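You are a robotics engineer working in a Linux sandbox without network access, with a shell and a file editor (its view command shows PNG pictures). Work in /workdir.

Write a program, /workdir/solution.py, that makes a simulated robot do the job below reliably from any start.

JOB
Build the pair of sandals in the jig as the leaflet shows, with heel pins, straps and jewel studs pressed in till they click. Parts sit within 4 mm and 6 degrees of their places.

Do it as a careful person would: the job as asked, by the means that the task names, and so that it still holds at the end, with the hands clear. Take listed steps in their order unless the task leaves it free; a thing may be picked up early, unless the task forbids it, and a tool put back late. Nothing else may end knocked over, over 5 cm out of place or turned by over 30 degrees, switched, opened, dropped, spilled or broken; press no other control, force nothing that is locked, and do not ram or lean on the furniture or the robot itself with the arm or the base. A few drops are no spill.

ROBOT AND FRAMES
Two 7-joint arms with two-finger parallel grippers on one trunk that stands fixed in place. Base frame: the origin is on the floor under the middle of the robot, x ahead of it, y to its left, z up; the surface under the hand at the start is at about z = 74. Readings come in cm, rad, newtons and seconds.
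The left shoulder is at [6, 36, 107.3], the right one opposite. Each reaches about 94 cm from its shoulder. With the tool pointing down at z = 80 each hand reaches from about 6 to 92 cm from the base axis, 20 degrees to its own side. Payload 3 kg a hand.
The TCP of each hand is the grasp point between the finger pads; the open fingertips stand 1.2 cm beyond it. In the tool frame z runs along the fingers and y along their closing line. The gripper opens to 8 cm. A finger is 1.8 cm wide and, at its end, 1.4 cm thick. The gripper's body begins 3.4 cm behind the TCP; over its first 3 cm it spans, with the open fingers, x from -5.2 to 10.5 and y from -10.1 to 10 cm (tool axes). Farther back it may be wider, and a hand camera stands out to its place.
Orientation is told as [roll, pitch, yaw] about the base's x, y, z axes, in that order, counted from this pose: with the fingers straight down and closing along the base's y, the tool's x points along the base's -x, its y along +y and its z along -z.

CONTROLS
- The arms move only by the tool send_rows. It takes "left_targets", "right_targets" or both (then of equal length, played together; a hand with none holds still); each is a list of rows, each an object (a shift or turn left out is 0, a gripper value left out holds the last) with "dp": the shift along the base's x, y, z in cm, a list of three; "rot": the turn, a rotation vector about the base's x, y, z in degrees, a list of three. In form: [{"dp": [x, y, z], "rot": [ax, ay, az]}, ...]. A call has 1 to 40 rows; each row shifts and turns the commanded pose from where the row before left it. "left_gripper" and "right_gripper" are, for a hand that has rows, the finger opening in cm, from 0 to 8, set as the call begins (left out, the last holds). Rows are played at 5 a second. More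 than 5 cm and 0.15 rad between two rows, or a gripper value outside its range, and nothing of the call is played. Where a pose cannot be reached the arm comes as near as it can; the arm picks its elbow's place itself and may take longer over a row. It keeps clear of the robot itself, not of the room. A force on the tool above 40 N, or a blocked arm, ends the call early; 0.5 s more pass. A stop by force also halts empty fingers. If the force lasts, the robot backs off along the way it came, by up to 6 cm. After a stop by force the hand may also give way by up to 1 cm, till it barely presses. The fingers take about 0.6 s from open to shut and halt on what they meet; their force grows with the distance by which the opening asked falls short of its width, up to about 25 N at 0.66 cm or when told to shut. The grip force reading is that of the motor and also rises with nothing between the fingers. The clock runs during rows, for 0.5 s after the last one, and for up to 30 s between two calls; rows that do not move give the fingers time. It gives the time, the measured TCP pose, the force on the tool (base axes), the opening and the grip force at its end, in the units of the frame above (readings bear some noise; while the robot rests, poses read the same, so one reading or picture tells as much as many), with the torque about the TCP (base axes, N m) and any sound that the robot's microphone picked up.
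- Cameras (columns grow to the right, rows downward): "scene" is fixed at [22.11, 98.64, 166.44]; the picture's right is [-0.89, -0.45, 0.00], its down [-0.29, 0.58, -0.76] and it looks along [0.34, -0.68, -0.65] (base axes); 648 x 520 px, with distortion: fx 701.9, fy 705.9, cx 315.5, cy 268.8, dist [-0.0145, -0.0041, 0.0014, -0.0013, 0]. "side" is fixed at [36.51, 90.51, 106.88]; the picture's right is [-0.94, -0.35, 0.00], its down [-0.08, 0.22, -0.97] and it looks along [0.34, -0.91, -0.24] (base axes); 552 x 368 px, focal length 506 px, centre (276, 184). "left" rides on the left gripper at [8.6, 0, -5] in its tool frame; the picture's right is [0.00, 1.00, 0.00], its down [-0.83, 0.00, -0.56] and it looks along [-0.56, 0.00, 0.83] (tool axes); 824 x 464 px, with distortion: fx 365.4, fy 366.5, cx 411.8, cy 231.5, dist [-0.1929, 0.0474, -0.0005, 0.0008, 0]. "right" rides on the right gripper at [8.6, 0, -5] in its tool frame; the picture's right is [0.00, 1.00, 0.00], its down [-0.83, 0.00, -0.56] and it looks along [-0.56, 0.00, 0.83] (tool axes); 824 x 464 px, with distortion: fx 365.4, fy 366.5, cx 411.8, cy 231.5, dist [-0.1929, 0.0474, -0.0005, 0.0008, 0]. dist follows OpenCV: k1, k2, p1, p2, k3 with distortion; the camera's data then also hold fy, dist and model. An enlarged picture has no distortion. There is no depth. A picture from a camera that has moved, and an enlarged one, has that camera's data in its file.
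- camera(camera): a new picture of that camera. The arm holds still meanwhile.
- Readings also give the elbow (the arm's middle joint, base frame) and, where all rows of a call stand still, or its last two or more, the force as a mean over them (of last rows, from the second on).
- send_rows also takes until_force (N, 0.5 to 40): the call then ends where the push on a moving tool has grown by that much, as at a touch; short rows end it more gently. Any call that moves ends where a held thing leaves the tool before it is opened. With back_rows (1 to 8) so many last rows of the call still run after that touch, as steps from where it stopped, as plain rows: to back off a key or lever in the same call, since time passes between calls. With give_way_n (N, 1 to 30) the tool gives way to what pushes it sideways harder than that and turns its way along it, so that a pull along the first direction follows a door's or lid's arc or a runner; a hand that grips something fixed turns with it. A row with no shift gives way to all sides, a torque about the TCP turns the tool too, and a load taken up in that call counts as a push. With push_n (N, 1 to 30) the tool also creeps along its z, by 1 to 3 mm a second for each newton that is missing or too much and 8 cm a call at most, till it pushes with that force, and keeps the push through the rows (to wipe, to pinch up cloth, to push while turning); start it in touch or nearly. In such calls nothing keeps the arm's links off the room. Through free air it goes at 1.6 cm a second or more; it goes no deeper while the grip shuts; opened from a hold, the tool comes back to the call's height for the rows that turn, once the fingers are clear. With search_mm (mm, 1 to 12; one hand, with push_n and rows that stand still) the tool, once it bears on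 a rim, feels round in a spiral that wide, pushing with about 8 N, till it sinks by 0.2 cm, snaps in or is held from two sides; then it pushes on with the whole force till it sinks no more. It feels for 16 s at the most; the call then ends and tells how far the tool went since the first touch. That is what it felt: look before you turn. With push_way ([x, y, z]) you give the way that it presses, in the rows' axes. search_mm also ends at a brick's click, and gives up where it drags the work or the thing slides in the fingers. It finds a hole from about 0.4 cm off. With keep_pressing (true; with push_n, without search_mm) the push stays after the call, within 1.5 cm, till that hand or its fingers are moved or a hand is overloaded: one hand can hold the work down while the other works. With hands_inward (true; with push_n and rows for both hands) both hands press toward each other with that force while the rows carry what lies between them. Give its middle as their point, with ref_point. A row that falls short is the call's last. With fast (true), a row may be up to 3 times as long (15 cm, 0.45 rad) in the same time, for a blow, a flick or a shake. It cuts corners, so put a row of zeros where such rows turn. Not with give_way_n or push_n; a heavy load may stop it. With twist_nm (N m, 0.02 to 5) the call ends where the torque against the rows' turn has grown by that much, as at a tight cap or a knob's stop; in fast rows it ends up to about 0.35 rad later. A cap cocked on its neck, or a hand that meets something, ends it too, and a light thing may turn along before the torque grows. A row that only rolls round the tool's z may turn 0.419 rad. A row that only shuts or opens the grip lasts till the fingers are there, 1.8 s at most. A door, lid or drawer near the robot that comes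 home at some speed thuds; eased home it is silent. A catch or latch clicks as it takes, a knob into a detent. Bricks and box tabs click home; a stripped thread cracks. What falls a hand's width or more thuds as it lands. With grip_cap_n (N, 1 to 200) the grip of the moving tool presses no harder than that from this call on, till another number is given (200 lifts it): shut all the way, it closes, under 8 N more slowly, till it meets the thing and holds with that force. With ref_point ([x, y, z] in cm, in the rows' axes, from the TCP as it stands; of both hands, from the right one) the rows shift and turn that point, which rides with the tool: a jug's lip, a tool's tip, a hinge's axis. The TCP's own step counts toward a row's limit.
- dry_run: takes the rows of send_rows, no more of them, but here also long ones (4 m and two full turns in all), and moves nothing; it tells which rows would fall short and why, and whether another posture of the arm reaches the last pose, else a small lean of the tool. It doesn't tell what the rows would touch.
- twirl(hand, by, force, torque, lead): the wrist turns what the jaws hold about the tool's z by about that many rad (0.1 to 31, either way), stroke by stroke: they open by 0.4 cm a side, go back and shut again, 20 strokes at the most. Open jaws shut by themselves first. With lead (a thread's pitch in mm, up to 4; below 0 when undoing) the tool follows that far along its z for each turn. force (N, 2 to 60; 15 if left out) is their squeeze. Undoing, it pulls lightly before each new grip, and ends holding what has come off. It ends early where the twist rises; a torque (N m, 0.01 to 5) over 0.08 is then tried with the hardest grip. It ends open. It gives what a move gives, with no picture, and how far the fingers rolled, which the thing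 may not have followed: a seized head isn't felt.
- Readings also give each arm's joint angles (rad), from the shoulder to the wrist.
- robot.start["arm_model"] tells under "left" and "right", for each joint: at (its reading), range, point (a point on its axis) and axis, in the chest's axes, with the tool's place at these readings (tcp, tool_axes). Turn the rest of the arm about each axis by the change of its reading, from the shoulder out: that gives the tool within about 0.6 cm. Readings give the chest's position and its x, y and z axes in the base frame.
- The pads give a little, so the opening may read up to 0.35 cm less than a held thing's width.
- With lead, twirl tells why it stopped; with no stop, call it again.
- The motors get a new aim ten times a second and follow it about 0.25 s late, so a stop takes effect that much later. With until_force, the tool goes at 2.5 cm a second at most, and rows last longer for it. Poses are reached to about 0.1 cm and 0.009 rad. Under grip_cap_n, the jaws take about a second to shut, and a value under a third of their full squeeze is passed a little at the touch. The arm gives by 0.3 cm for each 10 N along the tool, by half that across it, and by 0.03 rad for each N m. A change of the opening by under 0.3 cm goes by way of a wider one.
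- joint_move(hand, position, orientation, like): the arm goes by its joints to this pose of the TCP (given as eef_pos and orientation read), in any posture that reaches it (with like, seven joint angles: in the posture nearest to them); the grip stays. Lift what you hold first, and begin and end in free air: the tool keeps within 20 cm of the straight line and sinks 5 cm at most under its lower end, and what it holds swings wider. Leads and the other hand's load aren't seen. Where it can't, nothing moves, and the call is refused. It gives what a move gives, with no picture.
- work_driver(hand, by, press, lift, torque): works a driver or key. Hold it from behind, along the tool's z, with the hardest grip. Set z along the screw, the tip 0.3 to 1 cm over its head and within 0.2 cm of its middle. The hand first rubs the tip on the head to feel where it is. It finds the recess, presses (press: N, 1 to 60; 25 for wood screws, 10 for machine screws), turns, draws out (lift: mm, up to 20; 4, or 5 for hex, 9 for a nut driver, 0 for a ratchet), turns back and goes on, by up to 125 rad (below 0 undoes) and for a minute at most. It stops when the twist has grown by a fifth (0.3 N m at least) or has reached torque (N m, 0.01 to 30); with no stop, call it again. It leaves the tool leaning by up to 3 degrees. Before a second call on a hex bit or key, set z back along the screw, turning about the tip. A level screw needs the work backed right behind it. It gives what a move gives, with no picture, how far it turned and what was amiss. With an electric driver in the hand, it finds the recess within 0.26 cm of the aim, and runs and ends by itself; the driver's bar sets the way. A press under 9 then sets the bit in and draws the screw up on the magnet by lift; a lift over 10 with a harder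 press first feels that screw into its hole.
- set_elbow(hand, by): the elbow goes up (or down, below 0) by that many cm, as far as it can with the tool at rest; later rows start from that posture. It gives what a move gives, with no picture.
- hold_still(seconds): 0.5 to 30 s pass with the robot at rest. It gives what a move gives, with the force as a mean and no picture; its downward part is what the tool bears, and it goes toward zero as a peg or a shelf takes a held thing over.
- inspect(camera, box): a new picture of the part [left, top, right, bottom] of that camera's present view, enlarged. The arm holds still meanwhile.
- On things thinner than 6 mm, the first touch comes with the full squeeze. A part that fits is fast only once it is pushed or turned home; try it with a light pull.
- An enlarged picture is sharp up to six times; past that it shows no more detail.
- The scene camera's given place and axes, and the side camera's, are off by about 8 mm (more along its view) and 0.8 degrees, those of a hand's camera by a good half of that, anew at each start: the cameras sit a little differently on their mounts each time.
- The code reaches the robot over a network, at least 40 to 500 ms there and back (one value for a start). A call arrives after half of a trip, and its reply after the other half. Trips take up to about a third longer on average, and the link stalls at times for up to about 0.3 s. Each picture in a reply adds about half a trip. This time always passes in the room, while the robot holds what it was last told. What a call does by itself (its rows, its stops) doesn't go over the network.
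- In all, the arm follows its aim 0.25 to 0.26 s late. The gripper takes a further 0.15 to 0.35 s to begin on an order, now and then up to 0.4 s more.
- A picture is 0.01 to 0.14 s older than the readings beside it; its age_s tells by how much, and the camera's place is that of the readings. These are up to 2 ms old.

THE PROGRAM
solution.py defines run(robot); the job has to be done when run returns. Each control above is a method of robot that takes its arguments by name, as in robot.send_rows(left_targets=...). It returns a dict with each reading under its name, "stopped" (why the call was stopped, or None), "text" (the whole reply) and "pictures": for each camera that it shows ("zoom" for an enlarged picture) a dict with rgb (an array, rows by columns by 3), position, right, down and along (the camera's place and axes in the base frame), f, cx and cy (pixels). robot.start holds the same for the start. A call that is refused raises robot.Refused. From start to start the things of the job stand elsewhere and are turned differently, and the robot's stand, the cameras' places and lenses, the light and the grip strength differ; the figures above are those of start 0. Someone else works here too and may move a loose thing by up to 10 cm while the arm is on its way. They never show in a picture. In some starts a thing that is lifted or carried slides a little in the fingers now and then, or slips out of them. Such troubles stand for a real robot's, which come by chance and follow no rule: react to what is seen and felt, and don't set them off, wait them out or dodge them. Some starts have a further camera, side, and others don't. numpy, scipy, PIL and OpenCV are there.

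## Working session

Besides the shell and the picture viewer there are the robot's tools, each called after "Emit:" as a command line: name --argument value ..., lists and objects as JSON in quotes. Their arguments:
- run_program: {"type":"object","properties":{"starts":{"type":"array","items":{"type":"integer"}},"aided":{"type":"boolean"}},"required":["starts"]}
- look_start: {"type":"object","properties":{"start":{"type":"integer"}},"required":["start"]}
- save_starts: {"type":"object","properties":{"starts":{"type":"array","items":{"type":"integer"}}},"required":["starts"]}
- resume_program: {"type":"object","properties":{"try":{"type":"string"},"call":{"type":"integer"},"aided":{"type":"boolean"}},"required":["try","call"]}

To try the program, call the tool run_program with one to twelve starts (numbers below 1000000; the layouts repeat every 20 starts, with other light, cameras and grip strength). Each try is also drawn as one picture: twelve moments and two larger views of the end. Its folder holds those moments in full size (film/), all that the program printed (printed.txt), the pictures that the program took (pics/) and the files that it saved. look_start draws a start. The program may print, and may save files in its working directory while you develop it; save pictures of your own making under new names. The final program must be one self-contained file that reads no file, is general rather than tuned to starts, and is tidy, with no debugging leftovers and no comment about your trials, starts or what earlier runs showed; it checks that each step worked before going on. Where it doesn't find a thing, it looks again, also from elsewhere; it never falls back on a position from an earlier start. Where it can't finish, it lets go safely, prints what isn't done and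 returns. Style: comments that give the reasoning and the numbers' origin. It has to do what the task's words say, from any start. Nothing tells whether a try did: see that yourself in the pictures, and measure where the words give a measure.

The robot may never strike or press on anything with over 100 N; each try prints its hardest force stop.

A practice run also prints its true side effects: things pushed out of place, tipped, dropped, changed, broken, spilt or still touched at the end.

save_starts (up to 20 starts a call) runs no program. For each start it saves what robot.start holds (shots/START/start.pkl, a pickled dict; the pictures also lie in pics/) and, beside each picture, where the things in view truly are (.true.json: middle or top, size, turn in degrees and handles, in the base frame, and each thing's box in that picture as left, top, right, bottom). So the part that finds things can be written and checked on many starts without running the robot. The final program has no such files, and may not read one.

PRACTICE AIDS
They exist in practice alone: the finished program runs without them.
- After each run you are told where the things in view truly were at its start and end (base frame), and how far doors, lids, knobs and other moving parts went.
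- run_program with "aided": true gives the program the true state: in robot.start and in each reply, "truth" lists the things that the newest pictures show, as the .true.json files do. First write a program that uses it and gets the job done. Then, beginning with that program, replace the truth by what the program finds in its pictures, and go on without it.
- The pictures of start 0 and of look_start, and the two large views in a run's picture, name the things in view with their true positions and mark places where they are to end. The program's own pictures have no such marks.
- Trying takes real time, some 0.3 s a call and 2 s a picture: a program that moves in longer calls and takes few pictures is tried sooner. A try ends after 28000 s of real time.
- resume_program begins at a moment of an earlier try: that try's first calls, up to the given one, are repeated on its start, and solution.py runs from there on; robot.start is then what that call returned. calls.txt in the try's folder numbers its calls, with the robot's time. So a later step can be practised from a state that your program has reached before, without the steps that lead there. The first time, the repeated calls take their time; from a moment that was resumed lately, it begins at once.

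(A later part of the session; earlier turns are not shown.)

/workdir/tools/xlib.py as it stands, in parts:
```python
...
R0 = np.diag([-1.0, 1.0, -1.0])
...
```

Emit:
run_program --starts '[0,1,2,3,4,5,6,7,8,9]' --aided true

```text
start 0: the program ran to its end; ended at 16 s after 18 calls; force stops 0; side effects: none; picture: runs/007_start0/film.png
truly, at the start (base frame, cm): heel tip middle [78.9, 6.4, 75.3], turned -14.0 degrees; pegged heel middle [73.5, 19.8, 76.6], turned 22.0 degrees; left slotted sole middle [57.1, 9.2, 76.7], turned -105.0 degrees; bent shank middle [63.0, 38.9, 75.2], turned 22.0 degrees; left footbed middle [61.1, 29.6, 77.2], turned 0.0 degrees; heel tip middle [79.3, -1.1, 75.3], turned 2.0 degrees; pegged heel middle [79.1, -10.7, 76.6], turned 2.0 degrees; right slotted sole middle [61.1, -14.5, 77.3], turned 0.0 degrees; bent shank middle [60.0, -37.8, 74.1], turned -174.0 degrees; right footbed middle [61.1, -25.6, 77.2], turned 0.0 degrees; padded heel pin middle [72.9, 3.8, 75.7], turned -174.0 degrees; tall silver strap middle [82.5, 32.2, 77.0], turned -75.0 degrees; low glitter strap middle [90.1, 30.7, 75.9], turned 28.0 degrees; jewel stud middle [77.6, 42.4, 74.8], turned -3.0 degrees; padded heel pin middle [89.9, -30.7, 74.9], turned 37.0 degrees; tall silver strap middle [93.8, -32.3, 76.8], turned 97.0 degrees
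truly, at the end (base frame, cm): heel tip middle [78.9, 6.4, 75.3], turned -14.0 degrees; pegged heel middle [73.5, 19.8, 76.6], turned 22.0 degrees; left slotted sole middle [57.1, 9.2, 76.7], turned -105.0 degrees; bent shank middle [63.0, 38.9, 75.2], turned 22.0 degrees; left footbed middle [61.1, 29.6, 77.2], turned 0.0 degrees; heel tip middle [79.3, -1.1, 75.3], turned 2.0 degrees; pegged heel middle [79.1, -10.7, 76.6], turned 2.0 degrees; right slotted sole middle [61.1, -14.5, 77.3], turned 0.0 degrees; bent shank middle [60.0, -37.8, 74.1], turned -174.0 degrees; right footbed middle [61.1, -25.6, 77.2], turned 0.0 degrees; padded heel pin middle [72.9, 3.8, 75.7], turned -174.0 degrees; tall silver strap middle [82.5, 32.2, 77.0], turned -75.0 degrees; low glitter strap middle [90.1, 30.7, 75.9], turned 28.0 degrees; jewel stud middle [77.6, 42.4, 74.8], turned -3.0 degrees; padded heel pin middle [89.9, -30.7, 74.9], turned 37.0 degrees; tall silver strap middle [93.8, -32.3, 76.8], turned 97.0 degrees
y0 2 1797881526.0264578
1797881561.4303293
/workdir/runs/007_start0 2 posix.uname_result(sysname='Linux', nodename='vm', release='6.18.44-fc-v3296', version='#1 SMP PREEMPT_DYNAMIC @0', machine='x86_64')

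start 1: the program ran to its end; ended at 18 s after 18 calls; force stops 0; side effects: none; picture: runs/007_start1/film.png
truly, at the start (base frame, cm): heel tip middle [79.5, 1.8, 75.3], turned 4.0 degrees; pegged heel middle [80.3, 9.4, 76.6], turned -1.0 degrees; left slotted sole middle [53.6, -1.2, 77.4], turned -102.0 degrees; bent shank middle [76.0, 35.3, 74.1], turned -4.0 degrees; left footbed middle [60.0, 25.6, 76.3], turned -102.0 degrees; heel tip middle [79.1, -7.6, 75.3], turned -120.0 degrees; pegged heel middle [79.4, -15.0, 76.6], turned 0.0 degrees; right slotted sole middle [61.1, -19.5, 77.3], turned 0.0 degrees; bent shank middle [49.5, -44.6, 74.1], turned -7.0 degrees; right footbed middle [61.1, -30.6, 77.2], turned 0.0 degrees; padded heel pin middle [70.4, 12.3, 75.6], turned -72.0 degrees; tall silver strap middle [89.7, 29.7, 76.8], turned -7.0 degrees; low glitter strap middle [75.7, 19.5, 76.3], turned 25.0 degrees; jewel stud middle [74.5, 11.7, 75.2], turned -112.0 degrees; padded heel pin middle [65.7, -6.8, 75.7], turned 134.0 degrees; tall silver strap middle [77.0, -29.8, 77.4], turned 0.0 degrees
truly, at the end (base frame, cm): heel tip middle [79.5, 1.8, 75.3], turned 4.0 degrees; pegged heel middle [80.3, 9.4, 76.6], turned -1.0 degrees; left slotted sole middle [53.6, -1.2, 77.4], turned -102.0 degrees; bent shank middle [76.0, 35.3, 74.1], turned -4.0 degrees; left footbed middle [60.0, 25.6, 76.3], turned -102.0 degrees; heel tip middle [79.1, -7.6, 75.3], turned -120.0 degrees; pegged heel middle [79.4, -15.0, 76.6], turned 0.0 degrees; right slotted sole middle [61.1, -19.5, 77.3], turned 0.0 degrees; bent shank middle [49.5, -44.6, 74.1], turned -7.0 degrees; right footbed middle [61.1, -30.6, 77.2],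 turned 0.0 degrees; padded heel pin middle [70.4, 12.3, 75.6], turned -72.0 degrees; tall silver strap middle [89.7, 29.7, 76.8], turned -7.0 degrees; low glitter strap middle [75.7, 19.5, 76.3], turned 25.0 degrees; jewel stud middle [74.5, 11.7, 75.2], turned -112.0 degrees; padded heel pin middle [65.7, -6.8, 75.7], turned 134.0 degrees; tall silver strap middle [77.0, -29.8, 77.4], turned 0.0 degrees
y0 -3 1797881498.484022
1797881535.2830443
/workdir/runs/007_start1 2 posix.uname_result(sysname='Linux', nodename='vm', release='6.18.44-fc-v3296', version='#1 SMP PREEMPT_DYNAMIC @0', machine='x86_64')

start 2: the program ran to its end; ended at 14 s after 18 calls; force stops 0; side effects: none; picture: runs/007_start2/film.png
truly, at the start (base frame, cm): heel tip middle [78.2, 9.0, 75.3], turned 26.0 degrees; pegged heel middle [79.6, 21.4, 76.6], turned -6.0 degrees; left slotted sole middle [61.1, 23.5, 77.3], turned 0.0 degrees; bent shank middle [80.2, 47.4, 74.7], turned 138.0 degrees; left footbed middle [61.1, 34.6, 77.2], turned 0.0 degrees; heel tip middle [78.5, -4.9, 75.3], turned 124.0 degrees; pegged heel middle [81.8, -31.4, 76.2], turned 66.0 degrees; right slotted sole middle [58.0, 2.4, 76.7], turned 102.0 degrees; bent shank middle [49.1, -31.7, 77.0], turned -133.0 degrees; right footbed middle [61.1, -20.6, 77.2], turned 0.0 degrees; padded heel pin middle [85.0, 34.0, 75.2], turned 170.0 degrees; tall silver strap middle [81.2, 47.4, 76.8], turned -144.0 degrees; low glitter strap middle [69.7, 7.1, 76.7], turned 38.0 degrees; jewel stud middle [73.1, 34.7, 75.3], turned 57.0 degrees; padded heel pin middle [64.8, -12.8, 75.7], turned -62.0 degrees; tall silver strap middle [64.3, -30.5, 77.0], turned 134.0 degrees
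truly, at the end (base frame, cm): heel tip middle [78.2, 9.0, 75.3], turned 26.0 degrees; pegged heel middle [79.6, 21.4, 76.6], turned -6.0 degrees; left slotted sole middle [61.1, 23.5, 77.3], turned 0.0 degrees; bent shank middle [80.2, 47.4, 74.7], turned 138.0 degrees; left footbed middle [61.1, 34.6, 77.2], turned 0.0 degrees; heel tip middle [78.5, -4.9, 75.3], turned 124.0 degrees; pegged heel middle [81.8, -31.4, 76.2], turned 66.0 degrees; right slotted sole middle [58.0, 2.4, 76.7], turned 102.0 degrees; bent shank middle [49.1, -31.7, 77.0], turned -133.0 degrees; right footbed middle [61.1, -20.6, 77.2], turned 0.0 degrees; padded heel pin middle [85.0, 34.0, 75.2], turned 170.0 degrees; tall silver strap middle [81.2, 47.4, 76.8], turned -144.0 degrees; low glitter strap middle [69.7, 7.1, 76.7], turned 38.0 degrees; jewel stud middle [73.1, 34.7, 75.3], turned 57.0 degrees; padded heel pin middle [64.8, -12.8, 75.7], turned -62.0 degrees; tall silver strap middle [64.3, -30.5, 77.0], turned 134.0 degrees
y0 7 1797881497.6822927
1797881531.623223
/workdir/runs/007_start2 2 posix.uname_result(sysname='Linux', nodename='vm', release='6.18.44-fc-v3296', version='#1 SMP PREEMPT_DYNAMIC @0', machine='x86_64')

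start 3: the program ran to its end; ended at 20 s after 18 calls; force stops 0; side effects: none; picture: runs/007_start3/film.png
truly, at the start (base frame, cm): heel tip middle [79.5, 16.0, 75.3], turned 0.0 degrees; pegged heel middle [78.8, 24.3, 76.6], turned 6.0 degrees; left slotted sole middle [61.1, 28.5, 77.3], turned 0.0 degrees; bent shank middle [72.5, 37.6, 75.8], turned 77.0 degrees; left footbed middle [53.9, 12.5, 76.6], turned -44.0 degrees; heel tip middle [91.2, 36.7, 74.9], turned -87.0 degrees; pegged heel middle [74.9, -31.6, 76.2], turned -51.0 degrees; right slotted sole middle [61.1, -4.5, 77.3], turned 0.0 degrees; bent shank middle [55.8, -30.0, 74.1], turned 29.0 degrees; right footbed middle [61.1, -15.6, 77.2], turned 0.0 degrees; padded heel pin middle [71.9, 6.8, 75.4], turned 101.0 degrees; tall silver strap middle [66.5, 45.0, 77.2], turned -56.0 degrees; low glitter strap middle [72.8, 53.2, 75.9], turned -103.0 degrees; jewel stud middle [52.0, 51.2, 74.8], turned 23.0 degrees; padded heel pin middle [90.8, -17.1, 74.9], turned 97.0 degrees; tall silver strap middle [72.9, 14.7, 77.2], turned -140.0 degrees
truly, at the end (base frame, cm): heel tip middle [79.5, 16.0, 75.3], turned 0.0 degrees; pegged heel middle [78.8, 24.3, 76.6], turned 6.0 degrees; left slotted sole middle [61.1, 28.5, 77.3], turned 0.0 degrees; bent shank middle [72.5, 37.6, 75.8], turned 77.0 degrees; left footbed middle [53.9, 12.5, 76.6], turned -44.0 degrees; heel tip middle [91.2, 36.7, 74.9], turned -87.0 degrees; pegged heel middle [74.9, -31.6, 76.2], turned -51.0 degrees; right slotted sole middle [61.1, -4.5, 77.3], turned 0.0 degrees; bent shank middle [55.8, -30.0, 74.1], turned 29.0 degrees; right footbed middle [61.1, -15.6, 77.2], turned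 0.0 degrees; padded heel pin middle [71.9, 6.8, 75.4], turned 101.0 degrees; tall silver strap middle [66.5, 45.0, 77.2], turned -56.0 degrees; low glitter strap middle [72.8, 53.2, 75.9], turned -103.0 degrees; jewel stud middle [52.0, 51.2, 74.8], turned 23.0 degrees; padded heel pin middle [90.8, -17.1, 74.9], turned 97.0 degrees; tall silver strap middle [72.9, 14.7, 77.2], turned -140.0 degrees
y0 12 1797881525.7651098
1797881564.2049117
/workdir/runs/007_start3 2 posix.uname_result(sysname='Linux', nodename='vm', release='6.18.44-fc-v3296', version='#1 SMP PREEMPT_DYNAMIC @0', machine='x86_64')

start 4: the program ran to its end; ended at 21 s after 18 calls; force stops 0; side effects: none; picture: runs/007_start4/film.png
truly, at the start (base frame, cm): heel tip middle [78.5, 1.4, 75.3], turned 133.0 degrees; pegged heel middle [62.8, 15.0, 76.6], turned -72.0 degrees; left slotted sole middle [58.5, 1.1, 76.6], turned 160.0 degrees; bent shank middle [73.4, 36.9, 74.3], turned 68.0 degrees; left footbed middle [61.1, 24.6, 77.2], turned 0.0 degrees; heel tip middle [76.0, -7.1, 75.3], turned 31.0 degrees; pegged heel middle [79.2, -14.9, 76.6], turned 52.0 degrees; right slotted sole middle [61.1, -19.5, 77.3], turned 0.0 degrees; bent shank middle [46.9, -21.0, 74.1], turned 85.0 degrees; right footbed middle [61.1, -30.6, 77.2], turned 0.0 degrees; padded heel pin middle [71.1, 15.6, 75.7], turned 45.0 degrees; tall silver strap middle [59.6, 33.9, 77.0], turned 156.0 degrees; low glitter strap middle [79.8, 13.1, 76.3], turned 67.0 degrees; jewel stud middle [81.0, 29.7, 75.2], turned -2.0 degrees; padded heel pin middle [83.5, -42.3, 74.9], turned 5.0 degrees; tall silver strap middle [53.8, -12.2, 77.6], turned -102.0 degrees
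truly, at the end (base frame, cm): heel tip middle [78.5, 1.4, 75.3], turned 133.0 degrees; pegged heel middle [62.8, 15.0, 76.6], turned -72.0 degrees; left slotted sole middle [58.5, 1.1, 76.6], turned 160.0 degrees; bent shank middle [73.4, 36.9, 74.3], turned 68.0 degrees; left footbed middle [61.1, 24.6, 77.2], turned 0.0 degrees; heel tip middle [76.0, -7.1, 75.3], turned 31.0 degrees; pegged heel middle [79.2, -14.9, 76.6], turned 52.0 degrees; right slotted sole middle [61.1, -19.5, 77.3], turned 0.0 degrees; bent shank middle [46.9, -21.0, 74.1], turned 85.0 degrees; right footbed middle [61.1, -30.6, 77.2], turned 0.0 degrees; padded heel pin middle [71.1, 15.6, 75.7], turned 45.0 degrees; tall silver strap middle [59.6, 33.9, 77.0], turned 156.0 degrees; low glitter strap middle [79.8, 13.1, 76.3], turned 67.0 degrees; jewel stud middle [81.0, 29.7, 75.2], turned -2.0 degrees; padded heel pin middle [83.5, -42.3, 74.9], turned 5.0 degrees; tall silver strap middle [53.8, -12.2, 77.6], turned -102.0 degrees
y0 -3 1797881551.4983897
1797881583.6869469
/workdir/runs/007_start4 2 posix.uname_result(sysname='Linux', nodename='vm', release='6.18.44-fc-v3296', version='#1 SMP PREEMPT_DYNAMIC @0', machine='x86_64')

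start 5: the program ran to its end; ended at 19 s after 18 calls; force stops 0; side effects: none; picture: runs/007_start5/film.png
truly, at the start (base frame, cm): heel tip middle [94.2, 36.5, 74.9], turned 52.0 degrees; pegged heel middle [80.0, 19.6, 76.6], turned 3.0 degrees; left slotted sole middle [61.1, 23.5, 77.3], turned 0.0 degrees; bent shank middle [60.2, 48.9, 74.1], turned -168.0 degrees; left footbed middle [61.1, 34.6, 77.2], turned 0.0 degrees; heel tip middle [79.6, 3.2, 75.3], turned 0.0 degrees; pegged heel middle [88.7, -28.0, 76.2], turned 43.0 degrees; right slotted sole middle [51.1, -1.2, 76.7], turned 20.0 degrees; bent shank middle [52.0, -31.0, 77.1], turned -40.0 degrees; right footbed middle [61.1, -20.6, 77.2], turned 0.0 degrees; padded heel pin middle [81.5, 46.1, 74.9], turned -147.0 degrees; tall silver strap middle [56.5, 13.9, 77.6], turned -127.0 degrees; low glitter strap middle [77.8, 10.3, 76.1], turned 9.0 degrees; jewel stud middle [64.9, 41.6, 75.2], turned 153.0 degrees; padded heel pin middle [78.9, -33.4, 74.9], turned -24.0 degrees; tall silver strap middle [72.7, -10.8, 77.2], turned 27.0 degrees
truly, at the end (base frame, cm): heel tip middle [94.2, 36.5, 74.9], turned 52.0 degrees; pegged heel middle [80.0, 19.6, 76.6], turned 3.0 degrees; left slotted sole middle [61.1, 23.5, 77.3], turned 0.0 degrees; bent shank middle [60.2, 48.9, 74.1], turned -168.0 degrees; left footbed middle [61.1, 34.6, 77.2], turned 0.0 degrees; heel tip middle [79.6, 3.2, 75.3], turned 0.0 degrees; pegged heel middle [88.7, -28.0, 76.2], turned 43.0 degrees; right slotted sole middle [51.1, -1.2, 76.7], turned 20.0 degrees; bent shank middle [52.0, -31.0, 77.1], turned -40.0 degrees; right footbed middle [61.1, -20.6, 77.2], turned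 0.0 degrees; padded heel pin middle [81.5, 46.1, 74.9], turned -147.0 degrees; tall silver strap middle [56.5, 13.9, 77.6], turned -127.0 degrees; low glitter strap middle [77.8, 10.3, 76.1], turned 9.0 degrees; jewel stud middle [64.9, 41.6, 75.2], turned 153.0 degrees; padded heel pin middle [78.9, -33.4, 74.9], turned -24.0 degrees; tall silver strap middle [72.7, -10.8, 77.2], turned 27.0 degrees
y0 7 1797881499.7831564
1797881537.954044
/workdir/runs/007_start5 2 posix.uname_result(sysname='Linux', nodename='vm', release='6.18.44-fc-v3296', version='#1 SMP PREEMPT_DYNAMIC @0', machine='x86_64')

start 6: the program ran to its end; ended at 16 s after 18 calls; force stops 0; side effects: none; picture: runs/007_start6/film.png
truly, at the start (base frame, cm): heel tip middle [91.2, 39.9, 74.9], turned -161.0 degrees; pegged heel middle [77.2, 19.5, 76.6], turned 103.0 degrees; left slotted sole middle [61.1, 23.5, 77.3], turned 0.0 degrees; bent shank middle [60.5, 46.9, 74.1], turned -8.0 degrees; left footbed middle [61.1, 34.6, 77.2], turned 0.0 degrees; heel tip middle [79.6, -3.7, 75.3], turned -58.0 degrees; pegged heel middle [82.8, -30.1, 76.2], turned -149.0 degrees; right slotted sole middle [46.2, 1.7, 76.2], turned 84.0 degrees; bent shank middle [69.2, -33.5, 74.1], turned -156.0 degrees; right footbed middle [61.1, -20.6, 77.2], turned 0.0 degrees; padded heel pin middle [65.5, 4.3, 75.7], turned 45.0 degrees; tall silver strap middle [81.6, 42.2, 77.0], turned 176.0 degrees; low glitter strap middle [59.9, 12.3, 76.7], turned 89.0 degrees; jewel stud middle [71.2, 11.7, 75.6], turned 41.0 degrees; padded heel pin middle [73.5, 7.0, 75.4], turned 79.0 degrees; tall silver strap middle [74.3, -10.8, 77.2], turned 64.0 degrees
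truly, at the end (base frame, cm): heel tip middle [91.2, 39.9, 74.9], turned -161.0 degrees; pegged heel middle [77.2, 19.5, 76.6], turned 103.0 degrees; left slotted sole middle [61.1, 23.5, 77.3], turned 0.0 degrees; bent shank middle [60.5, 46.9, 74.1], turned -8.0 degrees; left footbed middle [61.1, 34.6, 77.2], turned 0.0 degrees; heel tip middle [79.6, -3.7, 75.3], turned -58.0 degrees; pegged heel middle [82.8, -30.1, 76.2], turned -149.0 degrees; right slotted sole middle [46.2, 1.7, 76.2], turned 84.0 degrees; bent shank middle [69.2, -33.5, 74.1], turned -156.0 degrees; right footbed middle [61.1, -20.6, 77.2], turned 0.0 degrees; padded heel pin middle [65.5, 4.3, 75.7], turned 45.0 degrees; tall silver strap middle [81.6, 42.2, 77.0], turned 176.0 degrees; low glitter strap middle [59.9, 12.3, 76.7], turned 89.0 degrees; jewel stud middle [71.2, 11.7, 75.6], turned 41.0 degrees; padded heel pin middle [73.5, 7.0, 75.4], turned 79.0 degrees; tall silver strap middle [74.3, -10.8, 77.2], turned 64.0 degrees
y0 7 1797881553.1693525
1797881587.2476723
/workdir/runs/007_start6 2 posix.uname_result(sysname='Linux', nodename='vm', release='6.18.44-fc-v3296', version='#1 SMP PREEMPT_DYNAMIC @0', machine='x86_64')

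start 7: the program ran to its end; ended at 16 s after 18 calls; force stops 0; side effects: none; picture: runs/007_start7/film.png
truly, at the start (base frame, cm): heel tip middle [80.4, 7.9, 75.3], turned 4.0 degrees; pegged heel middle [76.4, 41.1, 76.2], turned -139.0 degrees; left slotted sole middle [48.1, 3.4, 76.4], turned -75.0 degrees; bent shank middle [55.8, 37.8, 77.5], turned 0.0 degrees; left footbed middle [61.1, 29.6, 77.2], turned 0.0 degrees; heel tip middle [75.3, 14.4, 75.3], turned -24.0 degrees; pegged heel middle [79.2, -12.1, 76.6], turned 1.0 degrees; right slotted sole middle [61.1, -14.5, 77.3], turned 0.0 degrees; bent shank middle [54.8, -39.2, 74.3], turned -113.0 degrees; right footbed middle [61.1, -25.6, 77.2], turned 0.0 degrees; padded heel pin middle [73.0, 20.7, 75.3], turned 151.0 degrees; tall silver strap middle [91.6, 35.1, 76.8], turned 134.0 degrees; low glitter strap middle [74.3, 6.9, 76.5], turned 166.0 degrees; jewel stud middle [67.0, 43.1, 74.8], turned 33.0 degrees; padded heel pin middle [71.9, -39.1, 74.9], turned 89.0 degrees; tall silver strap middle [93.9, -28.5, 76.8], turned -25.0 degrees
truly, at the end (base frame, cm): heel tip middle [80.4, 7.9, 75.3], turned 4.0 degrees; pegged heel middle [76.4, 41.1, 76.2], turned -139.0 degrees; left slotted sole middle [48.1, 3.4, 76.4], turned -75.0 degrees; bent shank middle [55.8, 37.8, 77.5], turned 0.0 degrees; left footbed middle [61.1, 29.6, 77.2], turned 0.0 degrees; heel tip middle [75.3, 14.4, 75.3], turned -24.0 degrees; pegged heel middle [79.2, -12.1, 76.6], turned 1.0 degrees; right slotted sole middle [61.1, -14.5, 77.3], turned 0.0 degrees; bent shank middle [54.8, -39.2, 74.3], turned -113.0 degrees; right footbed middle [61.1, -25.6, 77.2], turned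 0.0 degrees; padded heel pin middle [73.0, 20.7, 75.3], turned 151.0 degrees; tall silver strap middle [91.6, 35.1, 76.8], turned 134.0 degrees; low glitter strap middle [74.3, 6.9, 76.5], turned 166.0 degrees; jewel stud middle [67.0, 43.1, 74.8], turned 33.0 degrees; padded heel pin middle [71.9, -39.1, 74.9], turned 89.0 degrees; tall silver strap middle [93.9, -28.5, 76.8], turned -25.0 degrees
y0 2 1797881501.167054
1797881536.1481366
/workdir/runs/007_start7 2 posix.uname_result(sysname='Linux', nodename='vm', release='6.18.44-fc-v3296', version='#1 SMP PREEMPT_DYNAMIC @0', machine='x86_64')

start 8: the program ran to its end; ended at 15 s after 18 calls; force stops 0; side effects: none; picture: runs/007_start8/film.png
truly, at the start (base frame, cm): heel tip middle [77.3, 26.1, 75.3], turned 114.0 degrees; pegged heel middle [88.2, 37.6, 76.2], turned 120.0 degrees; left slotted sole middle [61.1, 28.5, 77.3], turned 0.0 degrees; bent shank middle [56.2, 52.7, 74.1], turned -178.0 degrees; left footbed middle [61.1, 39.6, 77.2], turned 0.0 degrees; heel tip middle [79.4, -20.2, 75.3], turned 20.0 degrees; pegged heel middle [78.4, -0.9, 76.6], turned 169.0 degrees; right slotted sole middle [61.1, -4.5, 77.3], turned 0.0 degrees; bent shank middle [61.9, -29.7, 74.1], turned 32.0 degrees; right footbed middle [52.6, 13.1, 76.6], turned 2.0 degrees; padded heel pin middle [81.0, 43.9, 76.0], turned -135.0 degrees; tall silver strap middle [91.0, 45.7, 76.8], turned 111.0 degrees; low glitter strap middle [87.4, 52.3, 75.9], turned -85.0 degrees; jewel stud middle [68.6, 18.6, 75.6], turned -91.0 degrees; padded heel pin middle [83.7, -29.4, 74.9], turned 159.0 degrees; tall silver strap middle [64.5, -19.7, 77.2], turned 8.0 degrees
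truly, at the end (base frame, cm): heel tip middle [77.3, 26.1, 75.3], turned 114.0 degrees; pegged heel middle [88.2, 37.6, 76.2], turned 120.0 degrees; left slotted sole middle [61.1, 28.5, 77.3], turned 0.0 degrees; bent shank middle [56.2, 52.7, 74.1], turned -178.0 degrees; left footbed middle [61.1, 39.6, 77.2], turned 0.0 degrees; heel tip middle [79.4, -20.2, 75.3], turned 20.0 degrees; pegged heel middle [78.4, -0.9, 76.6], turned 169.0 degrees; right slotted sole middle [61.1, -4.5, 77.3], turned 0.0 degrees; bent shank middle [61.9, -29.7, 74.1], turned 32.0 degrees; right footbed middle [52.6, 13.1, 76.6], turned 2.0 degrees; padded heel pin middle [81.0, 43.9, 76.0], turned -135.0 degrees; tall silver strap middle [91.0, 45.7, 76.8], turned 111.0 degrees; low glitter strap middle [87.4, 52.3, 75.9], turned -85.0 degrees; jewel stud middle [68.6, 18.6, 75.6], turned -91.0 degrees; padded heel pin middle [83.7, -29.4, 74.9], turned 159.0 degrees; tall silver strap middle [64.5, -19.7, 77.2], turned 8.0 degrees
y0 12 1797881527.0329206
1797881560.799373
/workdir/runs/007_start8 2 posix.uname_result(sysname='Linux', nodename='vm', release='6.18.44-fc-v3296', version='#1 SMP PREEMPT_DYNAMIC @0', machine='x86_64')

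start 9: the program ran to its end; ended at 19 s after 18 calls; force stops 0; side effects: none; picture: runs/007_start9/film.png
truly, at the start (base frame, cm): heel tip middle [73.7, 26.0, 75.3], turned 72.0 degrees; pegged heel middle [91.0, 40.0, 76.2], turned 78.0 degrees; left slotted sole middle [59.4, 10.3, 76.6], turned 180.0 degrees; bent shank middle [66.9, 48.6, 74.3], turned 78.0 degrees; left footbed middle [61.1, 34.6, 77.2], turned 0.0 degrees; heel tip middle [79.5, 3.0, 75.3], turned 0.0 degrees; pegged heel middle [79.2, -4.5, 76.6], turned -110.0 degrees; right slotted sole middle [61.1, -9.5, 77.3], turned 0.0 degrees; bent shank middle [85.2, -27.8, 74.1], turned 23.0 degrees; right footbed middle [61.1, -20.6, 77.2], turned 0.0 degrees; padded heel pin middle [66.3, 24.8, 75.9], turned 10.0 degrees; tall silver strap middle [82.5, 48.3, 76.8], turned 44.0 degrees; low glitter strap middle [77.2, 31.2, 76.3], turned -97.0 degrees; jewel stud middle [89.9, 33.3, 74.8], turned 20.0 degrees; padded heel pin middle [79.8, -11.4, 77.3], turned 0.0 degrees; tall silver strap middle [69.9, -32.9, 77.0], turned -21.0 degrees
truly, at the end (base frame, cm): heel tip middle [73.7, 26.0, 75.3], turned 72.0 degrees; pegged heel middle [91.0, 40.0, 76.2], turned 78.0 degrees; left slotted sole middle [59.4, 10.3, 76.6], turned 180.0 degrees; bent shank middle [66.9, 48.6, 74.3], turned 78.0 degrees; left footbed middle [61.1, 34.6, 77.2], turned 0.0 degrees; heel tip middle [79.5, 3.0, 75.3], turned 0.0 degrees; pegged heel middle [79.2, -4.5, 76.6], turned -110.0 degrees; right slotted sole middle [61.1, -9.5, 77.3], turned 0.0 degrees; bent shank middle [85.2, -27.8, 74.1], turned 23.0 degrees; right footbed middle [61.1, -20.6, 77.2], turned 0.0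 degrees; padded heel pin middle [66.3, 24.8, 75.9], turned 10.0 degrees; tall silver strap middle [82.5, 48.3, 76.8], turned 44.0 degrees; low glitter strap middle [77.2, 31.2, 76.3], turned -97.0 degrees; jewel stud middle [89.9, 33.3, 74.8], turned 20.0 degrees; padded heel pin middle [79.8, -11.4, 77.3], turned 0.0 degrees; tall silver strap middle [69.9, -32.9, 77.0], turned -21.0 degrees
y0 7 1797881523.3236506
1797881561.5980306
/workdir/runs/007_start9 2 posix.uname_result(sysname='Linux', nodename='vm', release='6.18.44-fc-v3296', version='#1 SMP PREEMPT_DYNAMIC @0', machine='x86_64')
```

```bash
cd /workdir; tail -n 5 runs/00[6-9]*/printed.txt runs/01*/printed.txt | grep -v '^$' | cut -c1-200
```

```text
==> runs/007_start0/printed.txt <==
y0 2 1797881526.0264578
1797881561.4303293
/workdir/runs/007_start0 2 posix.uname_result(sysname='Linux', nodename='vm', release='6.18.44-fc-v3296', version='#1 SMP PREEMPT_DYNAMIC @0', machine='x86_64')
==> runs/007_start1/printed.txt <==
y0 -3 1797881498.484022
1797881535.2830443
/workdir/runs/007_start1 2 posix.uname_result(sysname='Linux', nodename='vm', release='6.18.44-fc-v3296', version='#1 SMP PREEMPT_DYNAMIC @0', machine='x86_64')
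==> runs/007_start2/printed.txt <==
y0 7 1797881497.6822927
1797881531.623223
/workdir/runs/007_start2 2 posix.uname_result(sysname='Linux', nodename='vm', release='6.18.44-fc-v3296', version='#1 SMP PREEMPT_DYNAMIC @0', machine='x86_64')
==> runs/007_start3/printed.txt <==
y0 12 1797881525.7651098
1797881564.2049117
/workdir/runs/007_start3 2 posix.uname_result(sysname='Linux', nodename='vm', release='6.18.44-fc-v3296', version='#1 SMP PREEMPT_DYNAMIC @0', machine='x86_64')
==> runs/007_start4/printed.txt <==
y0 -3 1797881551.4983897
1797881583.6869469
/workdir/runs/007_start4 2 posix.uname_result(sysname='Linux', nodename='vm', release='6.18.44-fc-v3296', version='#1 SMP PREEMPT_DYNAMIC @0', machine='x86_64')
==> runs/007_start5/printed.txt <==
y0 7 1797881499.7831564
1797881537.954044
/workdir/runs/007_start5 2 posix.uname_result(sysname='Linux', nodename='vm', release='6.18.44-fc-v3296', version='#1 SMP PREEMPT_DYNAMIC @0', machine='x86_64')
==> runs/007_start6/printed.txt <==
y0 7 1797881553.1693525
1797881587.2476723
/workdir/runs/007_start6 2 posix.uname_result(sysname='Linux', nodename='vm', release='6.18.44-fc-v3296', version='#1 SMP PREEMPT_DYNAMIC @0', machine='x86_64')
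==> runs/007_start7/printed.txt <==
y0 2 1797881501.167054
1797881536.1481366
/workdir/runs/007_start7 2 posix.uname_result(sysname='Linux', nodename='vm', release='6.18.44-fc-v3296', version='#1 SMP PREEMPT_DYNAMIC @0', machine='x86_64')
==> runs/007_start8/printed.txt <==
y0 12 1797881527.0329206
1797881560.799373
/workdir/runs/007_start8 2 posix.uname_result(sysname='Linux', nodename='vm', release='6.18.44-fc-v3296', version='#1 SMP PREEMPT_DYNAMIC @0', machine='x86_64')
==> runs/007_start9/printed.txt <==
y0 7 1797881523.3236506
1797881561.5980306
/workdir/runs/007_start9 2 posix.uname_result(sysname='Linux', nodename='vm', release='6.18.44-fc-v3296', version='#1 SMP PREEMPT_DYNAMIC @0', machine='x86_64')tail: cannot open 'runs/01*/printed.txt' for reading: No such file or directory
```

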